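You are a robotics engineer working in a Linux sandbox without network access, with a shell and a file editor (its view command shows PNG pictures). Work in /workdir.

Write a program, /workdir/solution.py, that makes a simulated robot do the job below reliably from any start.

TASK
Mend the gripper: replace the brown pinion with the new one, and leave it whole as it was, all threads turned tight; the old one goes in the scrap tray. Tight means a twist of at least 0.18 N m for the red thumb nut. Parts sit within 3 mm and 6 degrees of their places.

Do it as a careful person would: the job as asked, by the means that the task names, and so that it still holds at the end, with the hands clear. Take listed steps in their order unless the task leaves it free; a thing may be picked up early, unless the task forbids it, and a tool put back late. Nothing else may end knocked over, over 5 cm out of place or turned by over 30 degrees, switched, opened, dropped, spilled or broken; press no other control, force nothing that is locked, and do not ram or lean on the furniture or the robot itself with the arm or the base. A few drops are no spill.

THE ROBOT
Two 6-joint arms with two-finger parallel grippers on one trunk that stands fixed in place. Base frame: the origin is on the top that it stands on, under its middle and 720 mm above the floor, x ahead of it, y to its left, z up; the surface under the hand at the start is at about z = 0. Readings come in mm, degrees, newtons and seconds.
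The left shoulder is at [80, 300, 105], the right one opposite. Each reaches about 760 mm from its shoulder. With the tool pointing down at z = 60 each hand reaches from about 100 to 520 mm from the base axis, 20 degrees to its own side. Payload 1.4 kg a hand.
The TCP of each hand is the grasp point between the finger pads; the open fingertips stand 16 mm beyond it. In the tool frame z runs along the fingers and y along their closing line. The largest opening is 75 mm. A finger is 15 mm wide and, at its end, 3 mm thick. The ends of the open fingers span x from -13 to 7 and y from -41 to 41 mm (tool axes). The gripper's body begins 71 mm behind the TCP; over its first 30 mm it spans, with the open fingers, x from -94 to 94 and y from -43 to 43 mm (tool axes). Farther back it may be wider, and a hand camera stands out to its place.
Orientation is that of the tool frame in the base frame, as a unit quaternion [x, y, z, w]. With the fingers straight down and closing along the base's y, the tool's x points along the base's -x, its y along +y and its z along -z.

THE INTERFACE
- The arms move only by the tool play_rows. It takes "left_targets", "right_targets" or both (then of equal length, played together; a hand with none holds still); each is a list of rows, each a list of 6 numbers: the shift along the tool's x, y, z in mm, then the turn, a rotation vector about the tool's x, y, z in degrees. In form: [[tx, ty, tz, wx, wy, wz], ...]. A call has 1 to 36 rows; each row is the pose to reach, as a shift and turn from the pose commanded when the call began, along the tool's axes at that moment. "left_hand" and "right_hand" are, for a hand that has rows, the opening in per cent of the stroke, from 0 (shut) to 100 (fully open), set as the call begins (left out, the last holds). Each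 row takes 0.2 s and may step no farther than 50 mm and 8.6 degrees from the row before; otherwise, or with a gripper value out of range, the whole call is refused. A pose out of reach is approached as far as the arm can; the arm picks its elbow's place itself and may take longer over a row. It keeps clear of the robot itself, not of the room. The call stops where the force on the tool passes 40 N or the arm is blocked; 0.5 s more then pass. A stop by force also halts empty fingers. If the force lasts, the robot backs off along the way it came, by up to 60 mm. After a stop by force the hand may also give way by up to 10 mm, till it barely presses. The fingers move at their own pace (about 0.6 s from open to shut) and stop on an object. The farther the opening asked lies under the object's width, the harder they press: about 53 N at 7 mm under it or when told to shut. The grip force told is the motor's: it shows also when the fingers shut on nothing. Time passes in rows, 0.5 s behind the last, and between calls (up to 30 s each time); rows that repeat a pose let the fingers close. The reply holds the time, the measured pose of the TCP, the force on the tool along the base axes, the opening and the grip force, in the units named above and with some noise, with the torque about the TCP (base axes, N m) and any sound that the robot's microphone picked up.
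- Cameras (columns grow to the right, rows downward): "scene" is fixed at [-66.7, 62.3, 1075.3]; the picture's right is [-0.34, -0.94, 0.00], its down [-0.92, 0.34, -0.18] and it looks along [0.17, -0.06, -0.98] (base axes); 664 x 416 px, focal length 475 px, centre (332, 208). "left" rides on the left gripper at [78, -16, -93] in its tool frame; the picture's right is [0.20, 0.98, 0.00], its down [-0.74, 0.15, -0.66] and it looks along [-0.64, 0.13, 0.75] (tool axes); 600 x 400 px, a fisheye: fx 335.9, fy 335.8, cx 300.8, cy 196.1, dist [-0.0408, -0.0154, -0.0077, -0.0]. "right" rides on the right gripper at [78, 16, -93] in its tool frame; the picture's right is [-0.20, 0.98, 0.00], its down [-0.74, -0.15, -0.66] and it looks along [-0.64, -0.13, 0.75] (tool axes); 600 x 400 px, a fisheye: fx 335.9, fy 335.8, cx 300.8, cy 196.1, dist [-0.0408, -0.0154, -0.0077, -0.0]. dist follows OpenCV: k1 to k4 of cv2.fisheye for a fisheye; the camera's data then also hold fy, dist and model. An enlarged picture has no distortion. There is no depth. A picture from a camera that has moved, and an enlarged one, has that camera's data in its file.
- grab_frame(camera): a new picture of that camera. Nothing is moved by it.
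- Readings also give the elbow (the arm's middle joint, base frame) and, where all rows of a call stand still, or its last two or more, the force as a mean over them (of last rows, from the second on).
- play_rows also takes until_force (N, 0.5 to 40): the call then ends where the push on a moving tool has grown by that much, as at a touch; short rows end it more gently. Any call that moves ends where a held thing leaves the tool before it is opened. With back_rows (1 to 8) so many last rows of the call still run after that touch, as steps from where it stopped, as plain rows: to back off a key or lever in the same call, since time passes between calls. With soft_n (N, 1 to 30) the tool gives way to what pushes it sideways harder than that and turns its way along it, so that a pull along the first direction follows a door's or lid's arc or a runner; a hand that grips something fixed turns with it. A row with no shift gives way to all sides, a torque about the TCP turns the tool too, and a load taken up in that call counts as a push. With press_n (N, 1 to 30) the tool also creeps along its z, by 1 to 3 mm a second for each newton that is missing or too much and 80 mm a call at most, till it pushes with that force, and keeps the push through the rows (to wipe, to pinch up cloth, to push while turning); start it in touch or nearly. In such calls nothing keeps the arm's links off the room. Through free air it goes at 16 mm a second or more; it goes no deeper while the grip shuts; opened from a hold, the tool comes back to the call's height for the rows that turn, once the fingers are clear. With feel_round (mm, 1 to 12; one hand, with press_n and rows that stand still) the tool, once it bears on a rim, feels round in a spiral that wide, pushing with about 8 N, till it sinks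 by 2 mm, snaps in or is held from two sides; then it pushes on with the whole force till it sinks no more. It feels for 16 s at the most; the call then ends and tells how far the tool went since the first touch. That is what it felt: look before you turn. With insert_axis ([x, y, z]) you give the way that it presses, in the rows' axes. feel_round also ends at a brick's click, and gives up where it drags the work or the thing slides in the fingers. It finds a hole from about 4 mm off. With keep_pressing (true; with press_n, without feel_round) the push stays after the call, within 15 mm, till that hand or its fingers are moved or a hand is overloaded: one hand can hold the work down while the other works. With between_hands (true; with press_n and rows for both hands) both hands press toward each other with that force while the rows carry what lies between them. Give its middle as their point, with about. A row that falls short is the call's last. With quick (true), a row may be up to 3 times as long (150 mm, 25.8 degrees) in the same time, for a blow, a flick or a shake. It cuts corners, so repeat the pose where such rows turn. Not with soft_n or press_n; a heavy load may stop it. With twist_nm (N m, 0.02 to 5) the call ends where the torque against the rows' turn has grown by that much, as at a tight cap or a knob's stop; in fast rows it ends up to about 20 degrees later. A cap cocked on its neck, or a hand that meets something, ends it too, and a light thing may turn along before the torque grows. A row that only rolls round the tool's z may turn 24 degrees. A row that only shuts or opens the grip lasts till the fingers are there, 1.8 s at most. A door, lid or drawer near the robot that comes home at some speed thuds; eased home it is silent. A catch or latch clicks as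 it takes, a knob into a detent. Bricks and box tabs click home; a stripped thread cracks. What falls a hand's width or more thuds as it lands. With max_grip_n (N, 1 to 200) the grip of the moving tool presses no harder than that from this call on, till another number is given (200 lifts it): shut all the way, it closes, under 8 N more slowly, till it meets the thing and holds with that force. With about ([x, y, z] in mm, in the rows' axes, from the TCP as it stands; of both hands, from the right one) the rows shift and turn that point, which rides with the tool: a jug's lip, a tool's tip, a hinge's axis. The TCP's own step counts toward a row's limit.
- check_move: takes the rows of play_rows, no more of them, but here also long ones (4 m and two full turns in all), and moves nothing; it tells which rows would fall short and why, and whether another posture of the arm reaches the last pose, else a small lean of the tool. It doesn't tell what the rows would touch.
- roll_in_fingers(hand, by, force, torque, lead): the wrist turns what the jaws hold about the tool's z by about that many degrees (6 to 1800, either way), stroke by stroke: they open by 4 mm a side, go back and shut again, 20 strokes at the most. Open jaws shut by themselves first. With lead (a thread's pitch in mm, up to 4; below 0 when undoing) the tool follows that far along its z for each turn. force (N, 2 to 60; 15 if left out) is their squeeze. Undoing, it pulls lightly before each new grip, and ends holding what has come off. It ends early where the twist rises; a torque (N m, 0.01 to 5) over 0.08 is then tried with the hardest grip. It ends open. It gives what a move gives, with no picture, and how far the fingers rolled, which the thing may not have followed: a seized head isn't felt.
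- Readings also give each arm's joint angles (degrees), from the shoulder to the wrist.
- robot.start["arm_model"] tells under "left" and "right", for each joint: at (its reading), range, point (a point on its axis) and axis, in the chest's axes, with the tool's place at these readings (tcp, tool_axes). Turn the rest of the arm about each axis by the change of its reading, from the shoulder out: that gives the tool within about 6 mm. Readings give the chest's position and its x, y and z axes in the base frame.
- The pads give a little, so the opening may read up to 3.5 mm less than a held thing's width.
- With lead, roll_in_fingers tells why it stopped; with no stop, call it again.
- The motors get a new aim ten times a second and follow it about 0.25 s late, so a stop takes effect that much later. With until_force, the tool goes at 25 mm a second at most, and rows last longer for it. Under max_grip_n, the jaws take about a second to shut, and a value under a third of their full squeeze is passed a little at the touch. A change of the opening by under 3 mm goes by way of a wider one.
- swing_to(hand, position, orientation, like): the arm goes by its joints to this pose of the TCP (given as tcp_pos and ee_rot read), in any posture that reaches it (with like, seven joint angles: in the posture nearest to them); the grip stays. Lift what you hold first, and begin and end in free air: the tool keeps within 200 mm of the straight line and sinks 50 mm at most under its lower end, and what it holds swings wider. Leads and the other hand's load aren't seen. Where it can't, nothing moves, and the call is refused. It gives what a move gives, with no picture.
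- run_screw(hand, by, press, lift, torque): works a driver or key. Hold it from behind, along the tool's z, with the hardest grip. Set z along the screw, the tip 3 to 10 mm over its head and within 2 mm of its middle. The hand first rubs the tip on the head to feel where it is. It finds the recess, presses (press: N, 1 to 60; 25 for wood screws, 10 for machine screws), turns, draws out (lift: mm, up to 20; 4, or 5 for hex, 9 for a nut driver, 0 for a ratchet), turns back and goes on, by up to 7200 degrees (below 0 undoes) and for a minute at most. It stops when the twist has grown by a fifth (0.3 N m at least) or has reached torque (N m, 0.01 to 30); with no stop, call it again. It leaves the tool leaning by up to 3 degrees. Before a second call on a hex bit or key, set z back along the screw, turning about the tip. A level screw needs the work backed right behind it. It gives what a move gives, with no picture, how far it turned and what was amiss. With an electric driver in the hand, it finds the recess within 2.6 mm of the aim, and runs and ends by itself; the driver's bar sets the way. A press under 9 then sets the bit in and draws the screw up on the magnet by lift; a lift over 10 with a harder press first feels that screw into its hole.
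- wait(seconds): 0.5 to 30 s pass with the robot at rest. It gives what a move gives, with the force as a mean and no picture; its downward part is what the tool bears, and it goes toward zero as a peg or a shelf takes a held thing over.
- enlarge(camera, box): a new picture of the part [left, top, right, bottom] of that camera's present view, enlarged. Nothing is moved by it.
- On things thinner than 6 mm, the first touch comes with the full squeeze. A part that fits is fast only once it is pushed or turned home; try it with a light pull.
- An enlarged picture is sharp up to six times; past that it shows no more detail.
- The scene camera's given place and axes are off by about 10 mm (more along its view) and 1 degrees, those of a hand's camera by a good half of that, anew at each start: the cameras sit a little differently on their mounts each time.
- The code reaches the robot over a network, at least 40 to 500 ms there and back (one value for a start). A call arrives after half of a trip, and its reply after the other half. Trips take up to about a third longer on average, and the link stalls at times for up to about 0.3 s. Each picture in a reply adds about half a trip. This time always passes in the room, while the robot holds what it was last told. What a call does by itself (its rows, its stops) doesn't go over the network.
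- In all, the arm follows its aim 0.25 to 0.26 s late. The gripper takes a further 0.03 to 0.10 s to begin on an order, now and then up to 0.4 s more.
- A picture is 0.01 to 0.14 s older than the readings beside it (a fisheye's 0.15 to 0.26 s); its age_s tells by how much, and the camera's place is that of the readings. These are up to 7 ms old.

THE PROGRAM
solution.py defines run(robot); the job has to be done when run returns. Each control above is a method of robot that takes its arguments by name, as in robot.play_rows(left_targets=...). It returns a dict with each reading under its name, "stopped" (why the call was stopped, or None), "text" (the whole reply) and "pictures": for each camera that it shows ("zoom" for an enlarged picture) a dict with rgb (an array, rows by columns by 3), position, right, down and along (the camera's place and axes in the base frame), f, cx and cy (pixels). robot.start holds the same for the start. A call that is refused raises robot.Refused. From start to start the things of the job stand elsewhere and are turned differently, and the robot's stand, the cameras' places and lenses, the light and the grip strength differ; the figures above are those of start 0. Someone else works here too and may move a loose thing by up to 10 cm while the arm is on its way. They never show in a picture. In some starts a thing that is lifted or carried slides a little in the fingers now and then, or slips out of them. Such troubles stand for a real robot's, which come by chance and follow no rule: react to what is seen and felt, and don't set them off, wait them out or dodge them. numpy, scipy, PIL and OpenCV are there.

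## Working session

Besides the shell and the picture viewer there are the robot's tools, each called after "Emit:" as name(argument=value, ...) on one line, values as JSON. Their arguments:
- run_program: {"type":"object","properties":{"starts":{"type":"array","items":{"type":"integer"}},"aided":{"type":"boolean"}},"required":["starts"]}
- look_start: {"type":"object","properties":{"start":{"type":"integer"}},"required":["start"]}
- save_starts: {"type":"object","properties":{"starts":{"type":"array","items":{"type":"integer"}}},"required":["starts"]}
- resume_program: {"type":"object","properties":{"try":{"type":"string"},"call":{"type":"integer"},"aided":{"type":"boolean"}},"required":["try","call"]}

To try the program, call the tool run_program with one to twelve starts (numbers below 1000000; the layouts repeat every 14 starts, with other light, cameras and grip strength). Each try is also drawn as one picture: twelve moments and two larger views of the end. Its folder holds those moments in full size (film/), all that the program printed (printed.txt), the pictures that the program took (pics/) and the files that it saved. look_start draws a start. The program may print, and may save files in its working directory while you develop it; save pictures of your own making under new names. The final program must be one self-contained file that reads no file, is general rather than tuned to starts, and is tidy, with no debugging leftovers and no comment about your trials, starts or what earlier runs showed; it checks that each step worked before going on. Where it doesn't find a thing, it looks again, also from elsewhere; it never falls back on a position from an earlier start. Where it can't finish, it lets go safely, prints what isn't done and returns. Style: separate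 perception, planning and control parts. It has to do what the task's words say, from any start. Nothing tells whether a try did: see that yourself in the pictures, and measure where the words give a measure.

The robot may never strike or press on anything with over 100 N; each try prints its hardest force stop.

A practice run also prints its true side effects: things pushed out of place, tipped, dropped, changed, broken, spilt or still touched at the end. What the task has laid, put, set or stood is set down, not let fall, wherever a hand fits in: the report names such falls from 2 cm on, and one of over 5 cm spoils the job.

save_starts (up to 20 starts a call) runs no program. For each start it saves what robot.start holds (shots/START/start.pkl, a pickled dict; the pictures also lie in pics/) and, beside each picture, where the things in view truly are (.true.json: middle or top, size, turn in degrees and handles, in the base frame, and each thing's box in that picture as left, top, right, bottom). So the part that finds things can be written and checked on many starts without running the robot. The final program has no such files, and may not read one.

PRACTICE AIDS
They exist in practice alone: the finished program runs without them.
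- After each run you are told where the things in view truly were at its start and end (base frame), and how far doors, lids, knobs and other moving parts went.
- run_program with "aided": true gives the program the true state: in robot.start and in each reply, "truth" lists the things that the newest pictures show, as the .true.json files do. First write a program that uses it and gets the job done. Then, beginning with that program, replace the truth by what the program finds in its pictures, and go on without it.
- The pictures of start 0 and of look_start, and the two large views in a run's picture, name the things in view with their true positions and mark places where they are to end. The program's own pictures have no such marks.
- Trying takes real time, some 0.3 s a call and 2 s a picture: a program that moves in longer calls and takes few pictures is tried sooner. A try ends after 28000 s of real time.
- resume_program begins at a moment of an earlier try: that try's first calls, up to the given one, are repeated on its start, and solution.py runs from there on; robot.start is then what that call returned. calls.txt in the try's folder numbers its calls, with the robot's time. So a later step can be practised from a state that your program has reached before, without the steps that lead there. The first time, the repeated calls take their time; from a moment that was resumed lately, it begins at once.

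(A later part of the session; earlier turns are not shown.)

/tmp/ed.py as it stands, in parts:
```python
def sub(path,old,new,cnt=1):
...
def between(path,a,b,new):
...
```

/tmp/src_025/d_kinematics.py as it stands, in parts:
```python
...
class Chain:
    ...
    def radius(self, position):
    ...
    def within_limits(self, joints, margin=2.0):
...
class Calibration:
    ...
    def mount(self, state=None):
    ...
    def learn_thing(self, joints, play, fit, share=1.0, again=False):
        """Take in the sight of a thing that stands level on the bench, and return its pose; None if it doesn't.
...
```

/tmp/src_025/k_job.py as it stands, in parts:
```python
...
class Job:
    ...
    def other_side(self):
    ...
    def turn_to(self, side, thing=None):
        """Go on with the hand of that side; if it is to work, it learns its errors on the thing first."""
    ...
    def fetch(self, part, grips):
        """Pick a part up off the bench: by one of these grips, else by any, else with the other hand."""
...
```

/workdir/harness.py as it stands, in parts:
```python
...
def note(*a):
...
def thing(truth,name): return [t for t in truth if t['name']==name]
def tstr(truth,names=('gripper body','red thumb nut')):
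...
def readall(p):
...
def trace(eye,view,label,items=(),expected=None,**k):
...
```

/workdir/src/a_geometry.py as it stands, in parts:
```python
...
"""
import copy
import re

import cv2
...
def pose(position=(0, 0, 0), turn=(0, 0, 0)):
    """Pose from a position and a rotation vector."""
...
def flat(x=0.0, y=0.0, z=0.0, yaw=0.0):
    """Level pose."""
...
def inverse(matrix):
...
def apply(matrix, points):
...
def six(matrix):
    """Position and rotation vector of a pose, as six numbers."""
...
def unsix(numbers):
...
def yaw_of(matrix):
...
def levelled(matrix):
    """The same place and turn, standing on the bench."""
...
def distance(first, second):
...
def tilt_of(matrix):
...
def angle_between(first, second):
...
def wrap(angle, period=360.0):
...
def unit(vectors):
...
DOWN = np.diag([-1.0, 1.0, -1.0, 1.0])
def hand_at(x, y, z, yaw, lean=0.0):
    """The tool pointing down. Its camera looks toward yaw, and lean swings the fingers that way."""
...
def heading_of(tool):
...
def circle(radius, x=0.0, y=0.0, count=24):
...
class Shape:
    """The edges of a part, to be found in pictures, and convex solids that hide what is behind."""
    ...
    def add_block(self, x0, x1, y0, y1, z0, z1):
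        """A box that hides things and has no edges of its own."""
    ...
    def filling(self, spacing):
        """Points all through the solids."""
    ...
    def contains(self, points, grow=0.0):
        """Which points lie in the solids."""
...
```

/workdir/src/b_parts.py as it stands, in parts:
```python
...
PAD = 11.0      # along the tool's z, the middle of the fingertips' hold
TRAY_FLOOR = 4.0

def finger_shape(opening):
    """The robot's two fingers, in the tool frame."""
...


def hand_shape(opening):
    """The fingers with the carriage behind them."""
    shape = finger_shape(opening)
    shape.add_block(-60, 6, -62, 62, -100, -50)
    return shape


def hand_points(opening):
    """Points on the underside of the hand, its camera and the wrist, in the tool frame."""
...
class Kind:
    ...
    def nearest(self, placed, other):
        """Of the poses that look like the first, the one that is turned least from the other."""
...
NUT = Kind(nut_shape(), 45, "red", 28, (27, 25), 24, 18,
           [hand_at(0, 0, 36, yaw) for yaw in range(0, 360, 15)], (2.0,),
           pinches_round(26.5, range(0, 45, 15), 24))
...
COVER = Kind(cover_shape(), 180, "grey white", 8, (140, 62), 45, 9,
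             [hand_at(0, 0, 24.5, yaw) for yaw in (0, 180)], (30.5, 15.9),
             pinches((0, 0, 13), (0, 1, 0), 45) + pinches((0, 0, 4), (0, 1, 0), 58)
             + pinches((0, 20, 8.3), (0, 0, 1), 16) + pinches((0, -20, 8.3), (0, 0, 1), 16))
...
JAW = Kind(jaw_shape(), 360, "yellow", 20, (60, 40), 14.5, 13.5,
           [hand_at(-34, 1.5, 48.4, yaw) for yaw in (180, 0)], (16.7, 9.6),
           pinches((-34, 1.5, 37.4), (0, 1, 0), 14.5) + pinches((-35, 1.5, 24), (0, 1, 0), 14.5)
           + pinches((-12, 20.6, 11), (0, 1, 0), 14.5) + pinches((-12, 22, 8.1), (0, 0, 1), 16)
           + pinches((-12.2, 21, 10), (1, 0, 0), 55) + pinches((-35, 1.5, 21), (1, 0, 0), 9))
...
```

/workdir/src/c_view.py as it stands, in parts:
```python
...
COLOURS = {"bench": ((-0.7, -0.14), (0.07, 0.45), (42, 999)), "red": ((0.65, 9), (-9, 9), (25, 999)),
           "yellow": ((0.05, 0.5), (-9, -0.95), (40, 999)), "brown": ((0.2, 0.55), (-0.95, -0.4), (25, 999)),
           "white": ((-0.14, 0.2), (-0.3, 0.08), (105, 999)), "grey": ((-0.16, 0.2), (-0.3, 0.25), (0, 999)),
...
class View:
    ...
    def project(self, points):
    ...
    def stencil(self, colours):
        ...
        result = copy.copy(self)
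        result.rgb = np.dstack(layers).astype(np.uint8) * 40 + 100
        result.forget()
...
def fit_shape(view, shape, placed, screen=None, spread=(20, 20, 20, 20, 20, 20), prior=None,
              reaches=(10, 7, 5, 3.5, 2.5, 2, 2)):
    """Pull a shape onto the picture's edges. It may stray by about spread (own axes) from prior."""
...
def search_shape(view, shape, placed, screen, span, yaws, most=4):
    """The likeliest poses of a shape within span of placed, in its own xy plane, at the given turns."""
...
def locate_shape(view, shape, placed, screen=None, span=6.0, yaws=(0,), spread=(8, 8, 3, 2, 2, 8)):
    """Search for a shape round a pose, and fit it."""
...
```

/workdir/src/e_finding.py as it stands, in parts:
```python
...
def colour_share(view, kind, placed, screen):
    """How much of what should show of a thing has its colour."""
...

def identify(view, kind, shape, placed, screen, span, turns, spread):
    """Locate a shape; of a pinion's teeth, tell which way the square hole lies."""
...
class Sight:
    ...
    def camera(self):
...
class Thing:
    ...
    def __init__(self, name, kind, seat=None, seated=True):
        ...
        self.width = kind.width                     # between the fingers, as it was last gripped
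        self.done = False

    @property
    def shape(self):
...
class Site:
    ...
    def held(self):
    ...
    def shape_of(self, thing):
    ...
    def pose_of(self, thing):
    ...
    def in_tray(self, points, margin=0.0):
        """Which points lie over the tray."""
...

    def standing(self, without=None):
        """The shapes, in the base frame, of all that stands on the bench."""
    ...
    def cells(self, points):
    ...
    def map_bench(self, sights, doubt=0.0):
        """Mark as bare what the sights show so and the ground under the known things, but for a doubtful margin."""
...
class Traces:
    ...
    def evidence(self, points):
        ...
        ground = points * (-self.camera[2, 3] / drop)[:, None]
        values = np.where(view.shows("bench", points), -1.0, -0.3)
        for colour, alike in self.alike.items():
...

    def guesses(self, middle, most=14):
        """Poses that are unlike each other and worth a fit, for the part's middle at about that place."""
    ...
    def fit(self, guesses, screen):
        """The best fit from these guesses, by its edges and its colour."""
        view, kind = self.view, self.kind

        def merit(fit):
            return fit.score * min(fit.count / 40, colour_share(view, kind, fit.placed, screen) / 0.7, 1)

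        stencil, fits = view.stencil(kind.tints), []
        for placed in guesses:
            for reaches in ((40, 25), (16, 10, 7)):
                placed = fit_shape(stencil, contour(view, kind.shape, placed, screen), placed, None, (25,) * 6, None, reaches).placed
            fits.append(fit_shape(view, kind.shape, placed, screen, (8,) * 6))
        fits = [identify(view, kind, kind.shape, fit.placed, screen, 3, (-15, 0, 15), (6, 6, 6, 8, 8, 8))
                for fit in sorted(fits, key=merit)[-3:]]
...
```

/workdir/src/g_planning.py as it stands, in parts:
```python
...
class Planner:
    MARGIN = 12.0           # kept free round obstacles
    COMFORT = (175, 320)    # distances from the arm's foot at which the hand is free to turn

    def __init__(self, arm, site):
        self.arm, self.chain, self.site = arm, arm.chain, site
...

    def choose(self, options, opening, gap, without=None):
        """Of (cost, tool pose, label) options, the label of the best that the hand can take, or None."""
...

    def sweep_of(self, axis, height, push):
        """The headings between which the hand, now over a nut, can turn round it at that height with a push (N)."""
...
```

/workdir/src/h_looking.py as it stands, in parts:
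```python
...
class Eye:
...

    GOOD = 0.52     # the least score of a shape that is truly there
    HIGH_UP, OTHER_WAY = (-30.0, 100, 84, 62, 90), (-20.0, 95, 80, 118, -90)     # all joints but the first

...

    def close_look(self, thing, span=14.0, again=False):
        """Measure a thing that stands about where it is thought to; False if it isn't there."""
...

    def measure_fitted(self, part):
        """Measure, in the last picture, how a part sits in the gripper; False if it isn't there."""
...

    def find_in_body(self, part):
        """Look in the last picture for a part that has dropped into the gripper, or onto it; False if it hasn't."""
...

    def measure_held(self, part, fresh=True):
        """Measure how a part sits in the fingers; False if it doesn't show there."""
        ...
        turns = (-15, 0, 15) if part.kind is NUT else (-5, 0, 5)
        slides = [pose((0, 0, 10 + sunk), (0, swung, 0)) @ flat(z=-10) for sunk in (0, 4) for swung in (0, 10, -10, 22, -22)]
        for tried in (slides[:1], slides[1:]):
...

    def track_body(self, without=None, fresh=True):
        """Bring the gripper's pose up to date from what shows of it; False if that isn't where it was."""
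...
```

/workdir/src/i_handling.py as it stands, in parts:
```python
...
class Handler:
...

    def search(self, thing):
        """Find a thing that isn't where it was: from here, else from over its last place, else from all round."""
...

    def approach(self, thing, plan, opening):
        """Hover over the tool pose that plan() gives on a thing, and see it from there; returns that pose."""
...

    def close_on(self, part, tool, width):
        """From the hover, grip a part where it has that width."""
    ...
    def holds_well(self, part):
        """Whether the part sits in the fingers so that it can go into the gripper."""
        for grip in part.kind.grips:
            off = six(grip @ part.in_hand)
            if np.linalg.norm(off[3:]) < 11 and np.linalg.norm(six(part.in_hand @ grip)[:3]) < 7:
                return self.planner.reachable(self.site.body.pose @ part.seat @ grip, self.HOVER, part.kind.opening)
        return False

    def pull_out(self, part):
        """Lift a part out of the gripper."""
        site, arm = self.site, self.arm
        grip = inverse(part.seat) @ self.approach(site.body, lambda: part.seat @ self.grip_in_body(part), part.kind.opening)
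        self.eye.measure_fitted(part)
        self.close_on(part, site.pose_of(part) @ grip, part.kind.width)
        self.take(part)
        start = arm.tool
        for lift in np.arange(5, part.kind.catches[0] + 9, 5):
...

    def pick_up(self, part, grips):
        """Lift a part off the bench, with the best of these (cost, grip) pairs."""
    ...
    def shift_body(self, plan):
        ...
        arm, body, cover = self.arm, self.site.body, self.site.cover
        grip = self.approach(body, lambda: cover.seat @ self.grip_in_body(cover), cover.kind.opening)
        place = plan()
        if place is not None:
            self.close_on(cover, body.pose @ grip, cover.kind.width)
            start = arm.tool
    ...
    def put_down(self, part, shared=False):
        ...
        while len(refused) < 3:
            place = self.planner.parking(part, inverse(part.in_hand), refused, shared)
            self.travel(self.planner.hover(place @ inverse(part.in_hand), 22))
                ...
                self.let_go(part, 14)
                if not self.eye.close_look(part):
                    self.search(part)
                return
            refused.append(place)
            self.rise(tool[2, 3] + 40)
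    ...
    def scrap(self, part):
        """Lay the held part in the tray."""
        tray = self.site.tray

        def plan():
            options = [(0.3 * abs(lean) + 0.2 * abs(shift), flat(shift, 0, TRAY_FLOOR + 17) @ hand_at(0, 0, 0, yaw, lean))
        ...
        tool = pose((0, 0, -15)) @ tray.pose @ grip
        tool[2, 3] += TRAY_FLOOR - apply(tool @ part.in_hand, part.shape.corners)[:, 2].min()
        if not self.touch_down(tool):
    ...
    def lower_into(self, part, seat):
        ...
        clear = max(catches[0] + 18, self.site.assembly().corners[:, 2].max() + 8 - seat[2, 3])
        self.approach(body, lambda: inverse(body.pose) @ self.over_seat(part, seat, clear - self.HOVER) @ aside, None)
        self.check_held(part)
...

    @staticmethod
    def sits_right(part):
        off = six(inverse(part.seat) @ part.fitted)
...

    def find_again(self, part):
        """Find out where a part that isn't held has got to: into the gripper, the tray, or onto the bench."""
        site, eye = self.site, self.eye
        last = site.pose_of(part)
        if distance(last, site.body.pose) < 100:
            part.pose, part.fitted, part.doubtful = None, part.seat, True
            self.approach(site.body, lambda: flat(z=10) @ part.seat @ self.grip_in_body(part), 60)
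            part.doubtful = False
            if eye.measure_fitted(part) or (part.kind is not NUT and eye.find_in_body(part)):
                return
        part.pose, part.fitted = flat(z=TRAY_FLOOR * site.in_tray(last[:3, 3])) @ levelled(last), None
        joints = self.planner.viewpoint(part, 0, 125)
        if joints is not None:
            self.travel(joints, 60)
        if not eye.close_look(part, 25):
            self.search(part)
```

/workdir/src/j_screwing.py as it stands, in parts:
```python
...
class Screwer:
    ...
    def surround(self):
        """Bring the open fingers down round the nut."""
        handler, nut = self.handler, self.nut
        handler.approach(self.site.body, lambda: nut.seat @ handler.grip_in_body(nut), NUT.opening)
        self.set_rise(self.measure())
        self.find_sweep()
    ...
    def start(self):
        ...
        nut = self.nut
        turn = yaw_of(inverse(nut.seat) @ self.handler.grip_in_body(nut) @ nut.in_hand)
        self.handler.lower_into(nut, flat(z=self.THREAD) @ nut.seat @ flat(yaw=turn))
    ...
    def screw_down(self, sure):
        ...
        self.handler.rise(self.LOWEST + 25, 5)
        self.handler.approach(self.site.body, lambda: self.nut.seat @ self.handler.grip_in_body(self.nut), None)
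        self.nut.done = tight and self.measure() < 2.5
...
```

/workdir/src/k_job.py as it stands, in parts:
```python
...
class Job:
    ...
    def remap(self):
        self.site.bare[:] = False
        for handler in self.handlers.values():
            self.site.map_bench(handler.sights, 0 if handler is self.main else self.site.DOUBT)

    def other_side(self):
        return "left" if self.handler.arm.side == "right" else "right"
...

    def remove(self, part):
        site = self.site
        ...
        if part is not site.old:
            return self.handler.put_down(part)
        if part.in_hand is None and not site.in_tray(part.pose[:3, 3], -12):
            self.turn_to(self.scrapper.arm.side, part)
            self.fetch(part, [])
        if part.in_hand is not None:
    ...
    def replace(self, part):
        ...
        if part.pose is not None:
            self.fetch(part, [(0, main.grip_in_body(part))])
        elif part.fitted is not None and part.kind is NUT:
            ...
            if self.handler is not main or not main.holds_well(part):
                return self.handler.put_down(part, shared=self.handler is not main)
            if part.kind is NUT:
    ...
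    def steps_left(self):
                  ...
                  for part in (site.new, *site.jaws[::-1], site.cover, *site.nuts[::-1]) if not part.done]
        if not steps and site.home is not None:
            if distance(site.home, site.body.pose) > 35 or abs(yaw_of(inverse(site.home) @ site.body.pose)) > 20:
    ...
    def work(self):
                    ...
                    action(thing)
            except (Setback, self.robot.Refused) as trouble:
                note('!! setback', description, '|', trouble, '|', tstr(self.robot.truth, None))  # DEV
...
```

View /tmp/m.png

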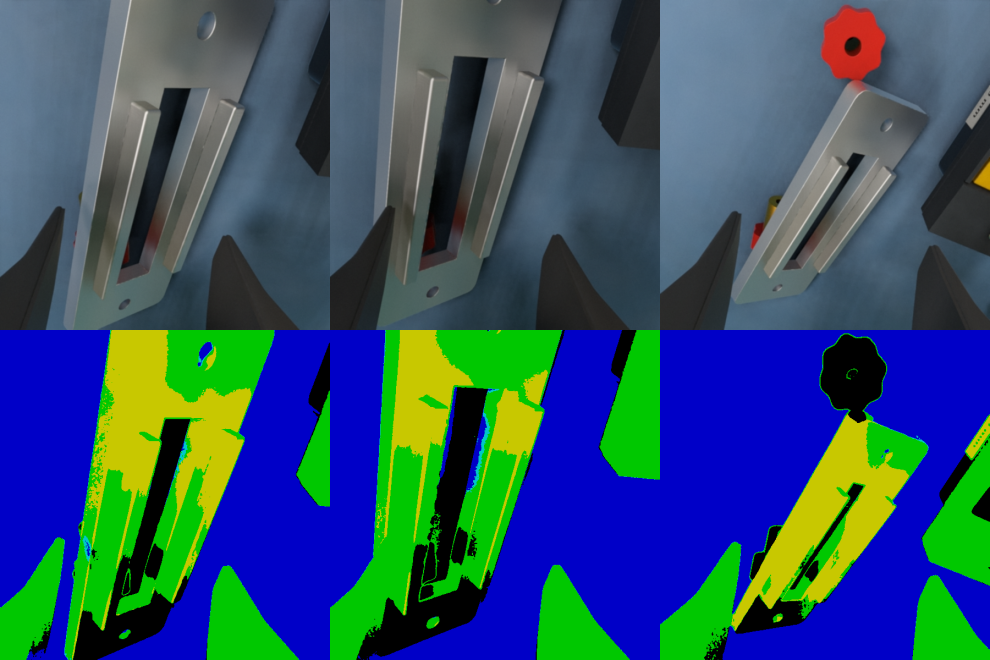

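```bash
cd /workdir && cat > /tmp/e5.py <<'EOF'
import sys; sys.path.insert(0,'/tmp')
from ed import *
sub('c_view.py',"result.rgb = np.dstack(layers).astype(np.uint8) * 40 + 100","result.rgb = (np.dstack(layers) * (20, 40, 40) + 100).astype(np.uint8)")
sub('e_finding.py',"-1.0, -0.3)","-1.0, -0.1)")
sub('e_finding.py',"""        self.done = False

""","""        self.grip = None                            # with which it goes into the gripper, or comes out
        self.done = False

""")
sub('e_finding.py','''    def standing(self, without=None):''','''    def strays(self):
        """The loose parts that don't stand upright on the bench, the topmost first."""
        loose = [part for part in self.parts if part.pose is not None and not part.done]
        return sorted((part for part in loose if tilt_of(part.pose) > 10 or part.pose[2, 3] > 3),
                      key=lambda part: -apply(part.pose, part.kind.middle)[2])

    def standing(self, without=None):''')

f='h_looking.py'
between(f,'    def close_look(','    def measure_fitted','''    def traces(self, part, view):
        arm = self.arm
        return Traces(self.site, part, view, arm.camera, hand_shape(arm.opening).placed(inverse(arm.calibration.mount())))

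    def fit_anyhow(self, part, screen):
        """Fit a loose part that may have tumbled, in the last picture; None if it leaves no trace there."""
        site, traces, to_camera = self.site, self.traces(part, self.view), inverse(self.arm.camera)
        place, guesses = traces.place(part.pose, 60), []
        if place is not None:
            for ground in (0, 20, 45) if distance(place, site.body.pose) < 110 else (0, 15):
                guesses += traces.guesses(apply(to_camera @ place, (0, 0, ground + part.kind.middle[2])))
        if distance(part.pose, site.body.pose) < 50 + abs(part.seat[0, 3]):
            guesses += [placed for height in np.arange(0, part.kind.catches[0] + 8, 6) for placed in search_shape(
                self.view, part.shape, to_camera @ site.body.pose @ flat(z=height) @ part.seat, screen, 15, (-10, 0, 10), 2)]
        return traces.fit(guesses, screen) if guesses else None

    def close_look(self, thing, span=14.0, again=False):
        """Measure a thing that is about where it is thought to be; False if it isn't there."""
        arm, site, kind, shape = self.arm, self.site, thing.kind, self.site.shape_of(thing)
        corners = apply(thing.pose, shape.corners)
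        self.view = view = arm.snap(np.vstack([corners + (x, y, 0) for x, y in circle(span, count=4)]))
        screen = self.screen(thing)
        turns = (0, 15, 30) if kind is NUT else (-10, -5, 0, 5, 10)
        fit = identify(view, kind, shape, inverse(arm.camera) @ thing.pose, screen, span, turns, (8, 8, 5, 2, 2, 8))
        trace(self, view, 'close ' + thing.name, [(shape, fit)], thing.pose)  # DEV
        if thing.seat is None:
            merit = fit.score * min(fit.count / 30, 1)
        else:
            merit = merit_of(view, kind, fit, screen)
            other = self.fit_anyhow(thing, screen) if merit < self.SURE else None
            if other is not None and merit_of(view, kind, other, screen) > merit + 0.03:
                fit, merit = other, merit_of(view, kind, other, screen)
                trace(self, view, 'anyhow ' + thing.name, [(shape, fit)], thing.pose)  # DEV
        note('   merit %.2f colour %.2f' % (merit, colour_share(view, kind, fit.placed, screen)))  # DEV
        if merit < self.GOOD:
            return False
        thing.pose = kind.nearest(self.grounded(thing, fit, screen, again), thing.pose)
        if thing is site.body and site.home is None:
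            site.home = thing.pose
        return True

    def grounded(self, thing, fit, screen, again):
        """The pose of a fitted thing, made surer by what it rests on; one that stands level also tells the arm's errors."""
        arm, site, shape = self.arm, self.site, self.site.shape_of(thing)
        seen, level = arm.camera @ fit.placed, None
        floor = TRAY_FLOOR if thing.seat is not None and site.in_tray(seen[:3, 3]) else 0
        if tilt_of(seen) < 10 and (floor or thing is site.tray):
            level = flat(z=floor) @ levelled(seen)
        elif thing is site.body or (tilt_of(seen) < 10 and seen[2, 3] < 22):
            level = arm.calibration.learn_thing(arm.joints, arm.play, fit, 1 if thing is site.body else 5, again)
        if level is not None:
            spread = (5, 5, 1, 0.3, 0.3, 5)
            return arm.camera @ fit_shape(self.view, shape, fit.placed, screen, spread, inverse(arm.camera) @ level, (2, 2)).placed
        gap, sight = apply(seen, shape.corners)[:, 2].min() - floor, seen[:3, 3] - arm.camera[:3, 3]
        return pose(-sight * gap / sight[2]) @ seen if gap < 5 else seen

''')
between(f,'    def find_in_body(','    def measure_held','')
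between(f,'        slides = [pose((0, 0, 10','    def track_body','''        fit = locate_shape(self.view, part.shape, inverse(mount) @ part.in_hand, screen, 5, turns, (3, 3, 3, 3, 3, 6))
        trace(self, self.view, 'held ' + part.name, [(part.shape, fit)], arm.tool @ part.in_hand)  # DEV
        if fit.score < self.GOOD + 0.05:    # it may have slid or swung
            guesses = [inverse(mount) @ pose((0, 0, PAD + sunk), (0, swung, 0)) @ flat(z=-PAD) @ part.in_hand
                       for sunk in (0, 4) for swung in (0, 10, -10, 22, -22)]
            fits = [locate_shape(self.view, part.shape, guess, screen, 5, turns, (3, 3, 3, 3, 3, 6)) for guess in guesses]
            traces = self.traces(part, self.view)
            fits.append(traces.fit(traces.guesses(apply(guesses[0], part.kind.middle)), screen))
            fit = max([fit] + [other for other in fits if self.between_pads(part, mount @ other.placed)],
                      key=lambda other: other.score * min(other.count / 40, 1))
            trace(self, self.view, 'slid ' + part.name, [(part.shape, fit)], arm.tool @ part.in_hand)  # DEV
        if fit.score >= self.GOOD:
            part.in_hand = part.kind.nearest(mount @ fit.placed, part.in_hand)
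        return fit.score >= self.GOOD

    def between_pads(self, part, in_hand):
        """Whether a part in this pose would be held by both fingertips."""
        points = apply(in_hand, part.kind.filling)
        return all((np.linalg.norm(points - (0, side * self.arm.opening / 2, PAD - 3), axis=1) < 11).any() for side in (1, -1))

''')
sub(f,"""    GOOD = 0.52     # the least score of a shape that is truly there
""","""    GOOD, SURE = 0.52, 0.68     # scores: the least of a shape that is truly there, and one that no wrong fit gets
""")
f='e_finding.py'
sub(f,'''def identify(''','''def merit_of(view, kind, fit, screen):
    """A fit's score, marked down where little of the thing shows, or little of its colour."""
    return fit.score * min(fit.count / 30, colour_share(view, kind, fit.placed, screen) / 0.45, 1)


def identify(''')
between(f,'''        view, kind = self.view, self.kind

        def merit''','''            for reaches in ((40''','''        view, kind = self.view, self.kind
        stencil, fits = view.stencil(kind.tints), []
        for placed in guesses:
            fits.append(fit_shape(view, kind.shape, placed, screen, (8,) * 6))
''')
between(f,"        fits = [identify(view, kind, kind.shape, fit.placed",None,'''        fits.sort(key=lambda fit: merit_of(view, kind, fit, screen))
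        fits = [identify(view, kind, kind.shape, fit.placed, screen, 3, (-15, 0, 15), (6, 6, 6, 8, 8, 8)) for fit in fits[-3:]]
        return max(fits, key=lambda fit: merit_of(view, kind, fit, screen))
''')
sub(f,"def guesses(self, middle, most=14)","def guesses(self, middle, most=10)")
EOF
python /tmp/e5.py; python t29.py; grep -h -B1 '   colour' runs/025_*/log.txt | grep -v '^--' | paste - - | awk '{k=$3" "$4; sub(/ s0.*/,"",k); s=0; for(i=1;i<=NF;i++) if($i ~ /^s0\./) s=substr($i,2); if(s>=0.52) print k"|"s"|"$NF}' | python -c "
import sys,numpy as np,collections
D=collections.defaultdict(list)
for l in sys.stdin:
    k,s,c=l.strip().split('|');D[k].append((float(s),float(c)))
for k,v in D.items(): v=np.array(v);print(k,len(v),np.percentile(v[:,0],[0,5,25,50]).round(2),np.percentile(v[:,1],[0,5,25,50]).round(2))"
```

```text
025_start23 792 red thumb nut [92.0, -628.0, 11.0] 76 | s0.32 n48 c0.94 [ 110.52 -548.13   15.56] tilt 69 low 3.0 0.4+0.7s
025_start23 946 red thumb nut [92.0, -628.0, 11.0] 76 | s0.76 n174 c0.84 [  94.35 -626.97    7.38] tilt 76 low -3.5 0.5+0.8s
025_start23 1023 red thumb nut [92.0, -628.0, 11.0] 76 | s0.73 n149 c0.86 [  94.64 -625.15   10.88] tilt 78 low 0.3 0.4+0.8s
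025_start25 708 red thumb nut [152.0, 271.0, 11.0] 76 | s0.48 n36 c0.98 [176.29 367.7   23.93] tilt 107 low 7.9 0.4+0.5s
025_start25 795 red thumb nut [152.0, 271.0, 11.0] 76 | s0.69 n182 c0.86 [135.76 268.79   9.4 ] tilt 76 low -1.7 0.5+1.0s
025_start27 260 red thumb nut [230.0, 47.0, 12.0] 90 | s0.53 n66 c0.48 [238.36  47.61  12.89] tilt 89 low 1.1 0.5+0.7s
025_start27 483 slotted cover [240.0, 75.0, 24.0] 37 | s0.63 n493 c0.79 [246.43  75.96  24.05] tilt 38 low -0.1 0.1+2.1s
025_start27 483 no place
025_start27 516 slotted cover [240.0, 75.0, 24.0] 37 | s0.72 n396 c0.86 [246.69  76.42  23.57] tilt 37 low -0.3 0.1+1.6s
025_start27 516 no place
gripper 220 [0.55 0.61 0.68 0.72] [0.06 0.45 0.62 0.72]
thumb nut 50 [0.76 0.78 0.79 0.8 ] [0.79 0.82 0.92 0.94]
cover 24 [0.6  0.61 0.72 0.75] [0.57 0.6  0.84 0.94]
jaw 48 [0.7  0.7  0.75 0.78] [0.72 0.73 0.77 0.82]
scrap tray 14 [0.69 0.73 0.8  0.82] [0.83 0.86 0.9  0.98]
brown pinion 12 [0.66 0.66 0.67 0.68] [0.24 0.54 0.85 0.86]
new pinion 23 [0.52 0.81 0.84 0.84] [0.35 0.63 0.74 0.81]
```

```bash
cd /workdir && grep -B1 -E '   colour 0\.[0-4]' runs/025_*/log.txt | grep -v '^--' | paste - - | grep -E 'pinion|cover|jaw|nut' | grep -E ' s0\.[5-9]' | cut -c1-170
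```

```text
runs/025_start23/log.txt-  #394 close new pinion s0.52 n272 [ -1.79  -4.49   1.24  -0.03  -0.03 -15.33]	runs/025_start23/log.txt:   colour 0.35
runs/025_start40/log.txt-  #431 close brown pinion s0.69 n434 [ 0.35  0.84 -1.36  0.29  0.11  0.03]	runs/025_start40/log.txt:   colour 0.24
```

```bash
cd /workdir && cat > /tmp/v.py <<'EOF'
import sys;sys.path.insert(0,'/workdir')
from harness import *
from tools import *
from k_job import *
import glob
ims=[]
for run in sorted(glob.glob('runs/025_*')):
  for d in readall(run+'/views.pkl'):
    if d['kind']=='close brown pinion' or (run[-2:]=='23' and d['n']==394):
        v=d['view'];sh,T=d['items'][0];px=np.round(v.project(apply(T,OLD_PINION.filling[:400]))).astype(int).clip(0,v.size-1)
        c=v.rgb[px[:,1],px[:,0]].astype(float)+4
        print(run[-2:],d['n'],np.percentile(np.log(c[:,0]/c[:,1]),[15,50,85]),np.percentile(np.log(c[:,2]/c[:,1]),[15,50,85]),np.percentile(c.mean(1),[15,50,85]))
        if run[-2:] in('23','40'): ims.append(overlay(v,d['items']))
sheet([cv2.resize(i,None,fx=300/max(i.shape),fy=300/max(i.shape),interpolation=cv2.INTER_AREA) for i in ims],cols=3)
EOF
python /tmp/v.py
```

```text
14 357 [0.34 0.36 0.57] [-0.73 -0.68 -0.58] [30.28 85.33 90.33]
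17 341 [0.26 0.28 0.42] [-0.66 -0.62 -0.52] [ 48.28 115.67 119.72]
18 350 [0.29 0.31 0.51] [-0.72 -0.67 -0.59] [ 41.    99.67 104.  ]
19 360 [0.31 0.32 0.53] [-0.65 -0.62 -0.55] [ 44.28 107.   113.  ]
20 362 [0.3  0.31 0.5 ] [-0.67 -0.64 -0.54] [32.67 81.   89.  ]
21 382 [0.3  0.32 0.49] [-0.67 -0.64 -0.58] [33.33 94.67 97.  ]
22 344 [0.35 0.37 0.53] [-0.74 -0.7  -0.61] [35.95 85.   89.  ]
23 385 [0.3  0.31 0.52] [-0.69 -0.64 -0.57] [31.33 89.67 92.67]
23 394 [-0.1  -0.03 -0.02] [-0.16 -0.15 -0.05] [ 31.62 102.17 108.67]
24 352 [0.35 0.36 0.52] [-0.69 -0.65 -0.58] [27.9  68.33 70.67]
25 369 [0.29 0.3  0.61] [-0.64 -0.6  -0.55] [ 24.    98.17 101.33]
27 365 [0.33 0.34 0.51] [-0.67 -0.64 -0.57] [ 40.    99.33 103.  ]
40 431 [0.16 0.19 0.35] [-0.53 -0.49 -0.41] [ 44.33 114.67 119.33]
```

View /tmp/m.png

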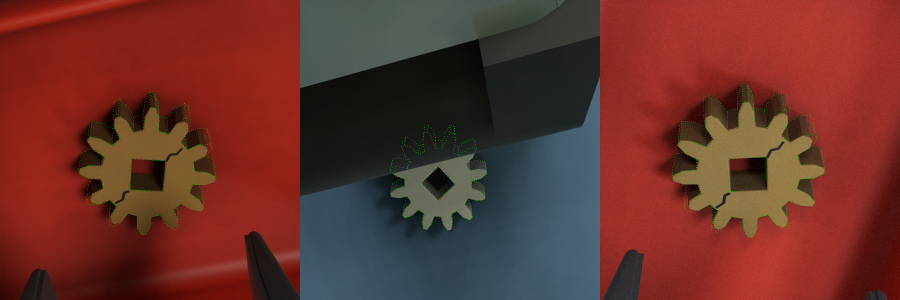

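```bash
cd /workdir && cat > /tmp/e6.py <<'EOF'
import sys; sys.path.insert(0,'/tmp')
from ed import *
sub('c_view.py','"brown": ((0.2, 0.55), (-0.95, -0.4), (25, 999))','"brown": ((0.1, 0.62), (-0.95, -0.35), (25, 999))')
open('/workdir/src/b_parts.py','a').write('NEW_PINION.tints = ["white", "grey"]\n')
f='g_planning.py'
between(f,'    def choose(','    def sweep_of','''    def choose(self, options, gap, without=None, tightest=np.inf):
        """Of (cost, tool pose, opening, label) options, the label of the best that the hand can take, or None.

        The hand's body may come into the margin round obstacles by as much as tightest.
        """
        layer, ranked = self.obstacles(without), []
        points = hand_points(40)[hand_points(40)[:, 2] < -30]
        for cost, tool, opening, label in options:
            crowding = max(5 - self.clearance(layer, tool, points), 0)
            joints = self.arm.joints_for(tool) if crowding < tightest else None
            if self.chain.within_limits(joints, 4):
                ranked.append((cost + crowding + (abs(joints[5]) / 60) ** 2, tool, opening, label))
        ranked.sort(key=lambda option: option[0])
        ranked = ranked[:12] + ranked[12::len(ranked) // 30 + 1]
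        return next((label for _, tool, opening, label in ranked if self.reachable(tool, gap, opening)), None)

    def grips_for(self, part):
        """(cost, grip, width) for the ways in which the fingers can take a loose part as it lies.

        The cheapest are those after which the part can be stood upright.
        """
        kind = part.kind
        near = sum((shape for shape in self.site.standing(part)
                    if np.linalg.norm(shape.corners[:, :2] - part.pose[:2, 3], axis=1).min() < 130), Shape())
        fingers, options = {}, []
        for turn in range(0, 360, kind.period) if kind is not COVER else [0]:
            for rank, (pinch, width) in enumerate(kind.other_grips):
                pinch = flat(yaw=turn) @ pinch
                lean, slant = tilt_of(part.pose @ pinch @ DOWN), tilt_of(pinch @ DOWN)
                if lean > self.LEAN:
                    continue
                if width not in fingers:
                    fingers[width] = [finger_shape(width + gap).outline(4) for gap in (3, min(kind.spare, 10))]
                for back in (0, 2, 4):
                    grip = pinch @ flat(z=-back)
                    points = apply(grip, np.vstack(fingers[width]))
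                    placed = apply(part.pose, points)
                    if (self.clears_bench(part.pose @ grip, width + 10) and not kind.shape.contains(points, -0.3).any()
                            and not near.contains(placed, 0.5).any()):
                        righting = 0 if part is self.site.old else 0.4 * slant + 2 * max(slant - self.LEAN, 0)
                        options.append((righting + 0.3 * lean + 1.5 * back + 12 * rank / len(kind.other_grips), grip, width))
                        break
        return sorted(options, key=lambda option: option[0])[:250]

    @staticmethod
    def clears_bench(tool, opening):
        points = hand_points(opening)
        return bool((apply(tool, points)[:, 2] > np.where(points[:, 2] > -60, 0.8, 7)).all())

    def stance(self, part):
        """The pose at the origin in which the held part can be set down: upright, or as nearly as the hand can lean."""
        grip = inverse(part.in_hand)
        slant, axis = tilt_of(grip @ DOWN), unit(np.cross(-grip[:3, 2], (0, 0, 1)))
        for tilt in np.arange(0, slant + 3, 3):
            stance = pose(turn=axis * tilt)
            stance[2, 3] = -apply(stance, part.shape.corners)[:, 2].min()
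            if slant - tilt <= self.LEAN + 8 and self.clears_bench(stance @ grip, part.width + 10):
                break
        return stance

    def parking(self, part, avoid=(), shared=False):
        """A level pose on bare bench near the gripper, where the held part is easy to set down and to take up again.

        With shared, the other hand has to reach it too.
        """
        site, opening, stance = self.site, part.width + 16, self.stance(part)
        grip, outline = stance @ inverse(part.in_hand), apply(stance, part.shape.outline(30))
        layer, points = self.obstacles(part), hand_points(opening)
        room = cv2.distanceTransform((self.heights(part) == 0).astype(np.uint8), cv2.DIST_L2, 5) * site.CELL
        spots = site.grid[::3, ::3].reshape(-1, 2)
        radii = np.linalg.norm(spots - self.chain.foot, axis=1)
        if shared:
            handy = np.maximum(radii, np.linalg.norm(spots - self.chain.foot * (1, -1), axis=1)) < self.COMFORT[1] + 60
        else:
            handy = radii < self.COMFORT[1]
        spots = spots[handy & (radii > self.COMFORT[0]) & (room[site.cells(spots)] > 25)]
        later = heading_of(part.grip) - heading_of(grip) if len(part.kind.turns) == 1 and part.grip is not None else 0
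        options, feasible = [], {}
        for spot in spots:
            bearing, band = self.chain.bearing(spot), self.chain.radius(spot) // 15
            if abs(bearing) > 115 or any(np.linalg.norm(spot - other[:2, 3]) < 60 for other in avoid):
                continue
            for turn in (0, 40, -40, 70, -70, 90, -90, 110, -110):
                place = flat(*spot, 0, bearing + turn - heading_of(grip))
                if (band, turn) not in feasible:
                    feasible[band, turn] = self.chain.within_limits(self.arm.joints_for(place @ grip), 6)
                if feasible[band, turn]:
                    cost = (distance(place, site.body.pose) + 0.25 * abs(turn) + 10 * max(abs(wrap(turn + later)) - 95, 0)
                            + 6 * max(50 - room[site.cells(apply(place, outline))].min(), 0)
                            + 10 * max(15 - self.clearance(layer, place @ grip, points), 0))
                    options.append((cost, place))
        options.sort(key=lambda option: option[0])
        for cost, place in options[:200:4]:
            if self.chain.within_limits(self.arm.joints_for(place @ grip), 5) and self.reachable(place @ grip, 35, opening):
                note('   parking', part.name, place[:2, 3], 'yaw %.0f cost %.0f stance %.0f lean %.0f' % (yaw_of(place), cost, tilt_of(stance), tilt_of(grip @ DOWN)))  # DEV
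                return place
        raise Setback(f"there is no room to put the {part.name} down")

''')
sub(f,"""is free to turn
""","""is free to turn
    LEAN = 42.0             # the most that the hand leans to pick something up
""")
sub('b_parts.py','''def finger_shape(opening):''','''@functools.lru_cache(maxsize=64)
def finger_shape(opening):''')
sub('b_parts.py','''    shape = finger_shape(opening)
    shape.add_block(-60, 6, -62, 62, -100, -50)
    return shape
''','''    carriage = Shape()
    carriage.add_block(-60, 6, -62, 62, -100, -50)
    return finger_shape(opening) + carriage
''')
sub('a_geometry.py','import copy\n','import copy\nimport functools\n')

f='i_handling.py'
between(f,'    def search(','    def approach','''    def look_down_on(self, thing, turn=0, height=150):
        """Go to where the camera has a thing's place before it, if the arm can."""
        joints = self.planner.viewpoint(thing, turn, height + thing.pose[2, 3])
        if joints is not None:
            self.travel(joints, None if self.site.held else 65)
        return joints is not None

    def outlooks(self, thing):
        """Yields sights: from here, then from over a thing's last place, then from all round."""
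        eye = self.eye
        yield [eye.whole()]
        for turn, height in ((0, 190), (70, 170), (-70, 170)):
            if thing.pose is not None and self.look_down_on(thing, turn, height):
                yield [eye.whole()]
        for stance, bearings in ((eye.HIGH_UP, (35, 0, -35, -70, -105, -140)), (eye.OTHER_WAY, (-70, -35, 0, 35, 70, 95))):
            self.go_aloft()
            sights = eye.sweep(stance, bearings)
            self.site.map_bench(sights, 0 if self.calibrated else self.site.DOUBT)
            yield sights

    def search(self, thing):
        """Find a thing that isn't where it was: standing, or, if it is a part, lying anyhow."""
        site, last, checked = self.site, thing.pose, []
        for sights in self.outlooks(thing):
            found = site.spot(thing, sights)
            if found is not None and (thing.seat is None or last is None):
                thing.pose = found
                site.home = None if thing is site.body else site.home
                return
            places = [found]
            if thing.seat is not None and last is not None:
                places += [Traces(site, thing, sight.view, sight.camera, sight.screen).place(last, 260) for sight in sights]
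            for place in places:
                if place is not None and sum(distance(place, other) < 25 for other in checked) < 2:
                    thing.pose = place
                    if self.eye.close_look(thing, 30) if self.look_down_on(thing, 60 * (len(checked) % 2)) else place is found:
                        return
                    thing.pose = last
                    checked.append(place)
        raise Setback(f"the {thing.name} is nowhere to be seen")

''')
between(f,'    def approach(','    def close_on','''    def approach(self, thing, plan):
        """Hover over the tool pose that plan() gives on a thing with an opening, and see the thing from there."""
        for _ in range(5):
            grip, opening = plan()
            before = thing.pose
            self.travel(self.planner.hover(thing.pose @ grip, self.HOVER), opening)
            if not self.eye.close_look(thing):
                self.search(thing)
            elif distance(before, thing.pose) < 10 and angle_between(before, thing.pose) < 24:
                return
        raise Setback(f"the {thing.name} can't be pinned down")

    def choose_grip(self, part):
        """Settle the grip with which the hand takes a part out of the gripper, or puts it in."""
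        body, opening = self.site.body, part.kind.opening
        options = [(0.2 * rank * (part.kind is JAW), body.pose @ part.seat @ grip, opening, grip)
                   for rank, grip in enumerate(part.kind.grips)]
        part.grip = self.planner.choose(options, self.HOVER, body)
        if part.grip is None:
            raise Setback(f"the {part.name}'s seat is out of reach")
        return part.grip

    def approach_seat(self, part):
        """Hover over a part in the gripper, ready to grip it."""
        self.approach(self.site.body, lambda: (part.seat @ self.choose_grip(part), part.kind.opening))

''')
between(f,'        site, arm = self.site, self.arm\n        grip = inverse(part.seat)','        self.take(part)\n        start','''        site, arm = self.site, self.arm
        self.approach_seat(part)
        if not self.eye.measure_fitted(part):
            part.fitted = part.seat
        self.close_on(part, site.pose_of(part) @ part.grip, part.kind.width)
''')
between(f,'    def pick_up(','        self.take(part)\n        self.arm.move(pose((0, 0, 8))','''    def pick_up(self, part, wanted=None):
        """Lift a loose part: by the wanted grip if it stands free for that, else by any."""
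        kind, choice = part.kind, None

        def plan():
            nonlocal choice
            choice = None
            if wanted is not None and part not in self.site.strays():
                options = [(0, part.pose @ flat(yaw=turn) @ wanted, kind.opening, (flat(yaw=turn) @ wanted, kind.width, kind.opening))
                           for turn in kind.turns]
                choice = self.planner.choose(options, self.HOVER, part, 20)
            if choice is None:
                spare = min(kind.spare, 11)
                options = [(cost, part.pose @ grip, width + spare, (grip, width, width + spare))
                           for cost, grip, width in self.planner.grips_for(part)]
                choice = self.planner.choose(options, self.HOVER, part)
            if choice is None:
                raise OutOfReach(f"the {part.name} is out of reach")
            note('   pick', part.name, 'tilt %.0f lean %.0f slant %.0f width %.0f' % (tilt_of(part.pose), tilt_of(part.pose @ choice[0] @ DOWN), tilt_of(choice[0] @ DOWN), choice[1]), choice[0][:3, 3])  # DEV
            return choice[0], choice[2]

        self.approach(part, plan)
        self.close_on(part, part.pose @ choice[0], choice[1])
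''')
between(f,'        for grip in part.kind.grips:\n            off','    def pull_out','''        for grip in part.kind.grips:
            for turn in part.kind.turns:
                in_hand = part.in_hand @ flat(yaw=turn)
                if (angle_between(in_hand, inverse(grip)) < 11 and np.linalg.norm(six(in_hand @ grip)[:3]) < 7
                        and self.planner.reachable(self.site.body.pose @ part.seat @ grip, self.HOVER, part.kind.opening)):
                    part.in_hand = in_hand
                    return True
        return False

''')
sub(f,"""        grip = self.approach(body, lambda: cover.seat @ self.grip_in_body(cover), cover.kind.opening)
""","""        self.approach_seat(cover)
""")
sub(f,"self.close_on(cover, body.pose @ grip, cover.kind.width)","self.close_on(cover, body.pose @ cover.seat @ cover.grip, cover.kind.width)")
between(f,'            place = self.planner.parking(part','            refused.append','''            place = self.planner.parking(part, refused, shared)
            self.travel(self.planner.hover(place @ self.planner.stance(part) @ inverse(part.in_hand), 22))
            self.check_held(part)
            tool = place @ self.planner.stance(part) @ inverse(part.in_hand)
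            if self.touch_down(tool):
                part.pose = self.arm.tool @ part.in_hand
                part.pose[2, 3] -= apply(part.pose, part.shape.corners)[:, 2].min()
                self.let_go(part, 14)
                if not self.eye.close_look(part):
                    self.search(part)
                return
''')
between(f,'        tray = self.site.tray\n\n        def plan','        tool[2, 3] += TRAY_FLOOR','''        tray, grip = self.site.tray, None

        def plan():
            nonlocal grip
            grips = [(0.3 * abs(lean) + 0.2 * abs(shift), flat(shift, 0, TRAY_FLOOR + 17) @ hand_at(0, 0, 0, yaw, lean))
                     for lean in (0, 10, -10, 20, 30) for shift in (0, 20, -20) for yaw in range(0, 360, 30)]
            grip = self.planner.choose([(cost, tray.pose @ other, 44, other) for cost, other in grips], self.HOVER + 15, tray)
            if grip is None:
                raise OutOfReach("the tray is out of reach")
            return pose((0, 0, 15)) @ grip, None

        self.approach(tray, plan)
        self.check_held(part)
        tool = tray.pose @ grip
''')
sub(f,"""        if not self.eye.close_look(part):
            raise Setback(f"the {part.name} doesn't show in the tray")""","""        if not (self.eye.close_look(part) and self.site.in_tray(part.pose[:3, 3], -12)):
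            raise Setback(f"the {part.name} doesn't show in the tray")""")
sub(f,"self.approach(body, lambda: inverse(body.pose) @ self.over_seat(part, seat, clear - self.HOVER) @ aside, None)",
"self.approach(body, lambda: (inverse(body.pose) @ self.over_seat(part, seat, clear - self.HOVER) @ aside, None))")
between(f,'    def find_again(',None,'''    def find_again(self, part):
        """Find out where a part that isn't held has got to: into its seat, or anywhere else in any pose."""
        site, eye, body = self.site, self.eye, self.site.body
        last, was_in = site.pose_of(part), part.fitted is not None
        if distance(last, body.pose) < 130:
            part.pose, part.fitted = None, part.seat if was_in else None
            self.look_down_on(body, 0, 170)
            if not eye.close_look(body, 25):
                part.fitted = None if was_in else part.seat
                if not eye.close_look(body, 25):
                    found = site.spot(body, [eye.whole()])
                    body.pose = body.pose if found is None else found
            if was_in or distance(last, body.pose @ part.seat) < 15:
                last = body.pose @ part.seat
        part.pose, part.fitted = last, None
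        self.look_down_on(part, 0, 125)
        if not eye.close_look(part, 35):
            self.search(part)
        off = six(part.kind.nearest(inverse(body.pose @ part.seat) @ part.pose, np.eye(4)))
        note('   found', part.name, part.pose[:3, 3], 'tilt %.0f' % tilt_of(part.pose), 'off seat', off, tstr(self.arm.robot.truth, None))  # DEV
        if np.linalg.norm(off[:2]) < 6 and -5 < off[2] < (10 if part.kind is NUT else 4) and np.abs(off[3:5]).max() < 8:
            part.pose, part.fitted = None, part.seat @ unsix(off)
''')
f='j_screwing.py'
sub(f,"""        handler, nut = self.handler, self.nut
        handler.approach(self.site.body, lambda: nut.seat @ handler.grip_in_body(nut), NUT.opening)
""","""        self.handler.approach_seat(self.nut)
""")
sub(f,"self.handler.grip_in_body(nut)","self.handler.choose_grip(nut)")
sub(f,"self.handler.approach(self.site.body, lambda: self.nut.seat @ self.handler.grip_in_body(self.nut), None)","self.handler.approach_seat(self.nut)")
f='k_job.py'
between(f,"        for handler in self.handlers.values():\n            self.site.map_bench","    def other_side","""        self.site.map_bench(self.main.sights)
        self.site.find_leaflet()
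        for handler in self.handlers.values():
            self.site.map_bench(handler.sights, self.site.DOUBT)

""")
between(f,"    @staticmethod\n    def any_grips","    def remove","""    def fetch(self, part, wanted=None):
        \"\"\"Pick a loose part up: with the hand that is out, else with the other one.\"\"\"
        try:
            self.handler.pick_up(part, wanted)
        except OutOfReach:
            self.turn_to(self.other_side(), part)
            self.handler.pick_up(part)

    def park(self, part):
        self.handler.put_down(part, shared=self.handler is not self.main)

""")
sub(f,"""            return self.handler.put_down(part)
        if part.in_hand is None and""","""            return self.park(part)
        if part.in_hand is None and""")
sub(f,"self.fetch(part, [])","self.fetch(part)")
sub(f,"self.fetch(part, [(0, main.grip_in_body(part))])","self.fetch(part, main.choose_grip(part))")
sub(f,"return self.handler.put_down(part, shared=self.handler is not main)","return self.park(part)")
sub(f,"""        if not steps and site.home is not None:""","""        strays = [part for part in site.strays() if part is not site.old or not site.in_tray(part.pose[:3, 3], -12)]
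        if site.held is None:
            steps[:0] = [(f"pick up the {part.name}, which lies astray", self.fetch, part) for part in strays]
        elif steps[0][2] is not site.held:
            steps.insert(0, (f"put down the {site.held.name}", self.park, site.held))
        if not steps and site.home is not None:""")
sub(f,"except (Setback, self.robot.Refused) as trouble:","except (Setback, self.robot.Refused, np.linalg.LinAlgError) as trouble:")
EOF
python /tmp/e6.py; cd src; python -m pyflakes *.py 2>/dev/null | grep -v 'may be undefined\|unable to detect' | head; grep -n 'grip_in_body\|doubtful\|find_in_body\|any_grips' *.py; cd ..; python -c "import harness,k_job"
```

```text
e_finding.py:165:        """Mark as bare what the sights show so and the ground under the known things, but for a doubtful margin."""
```

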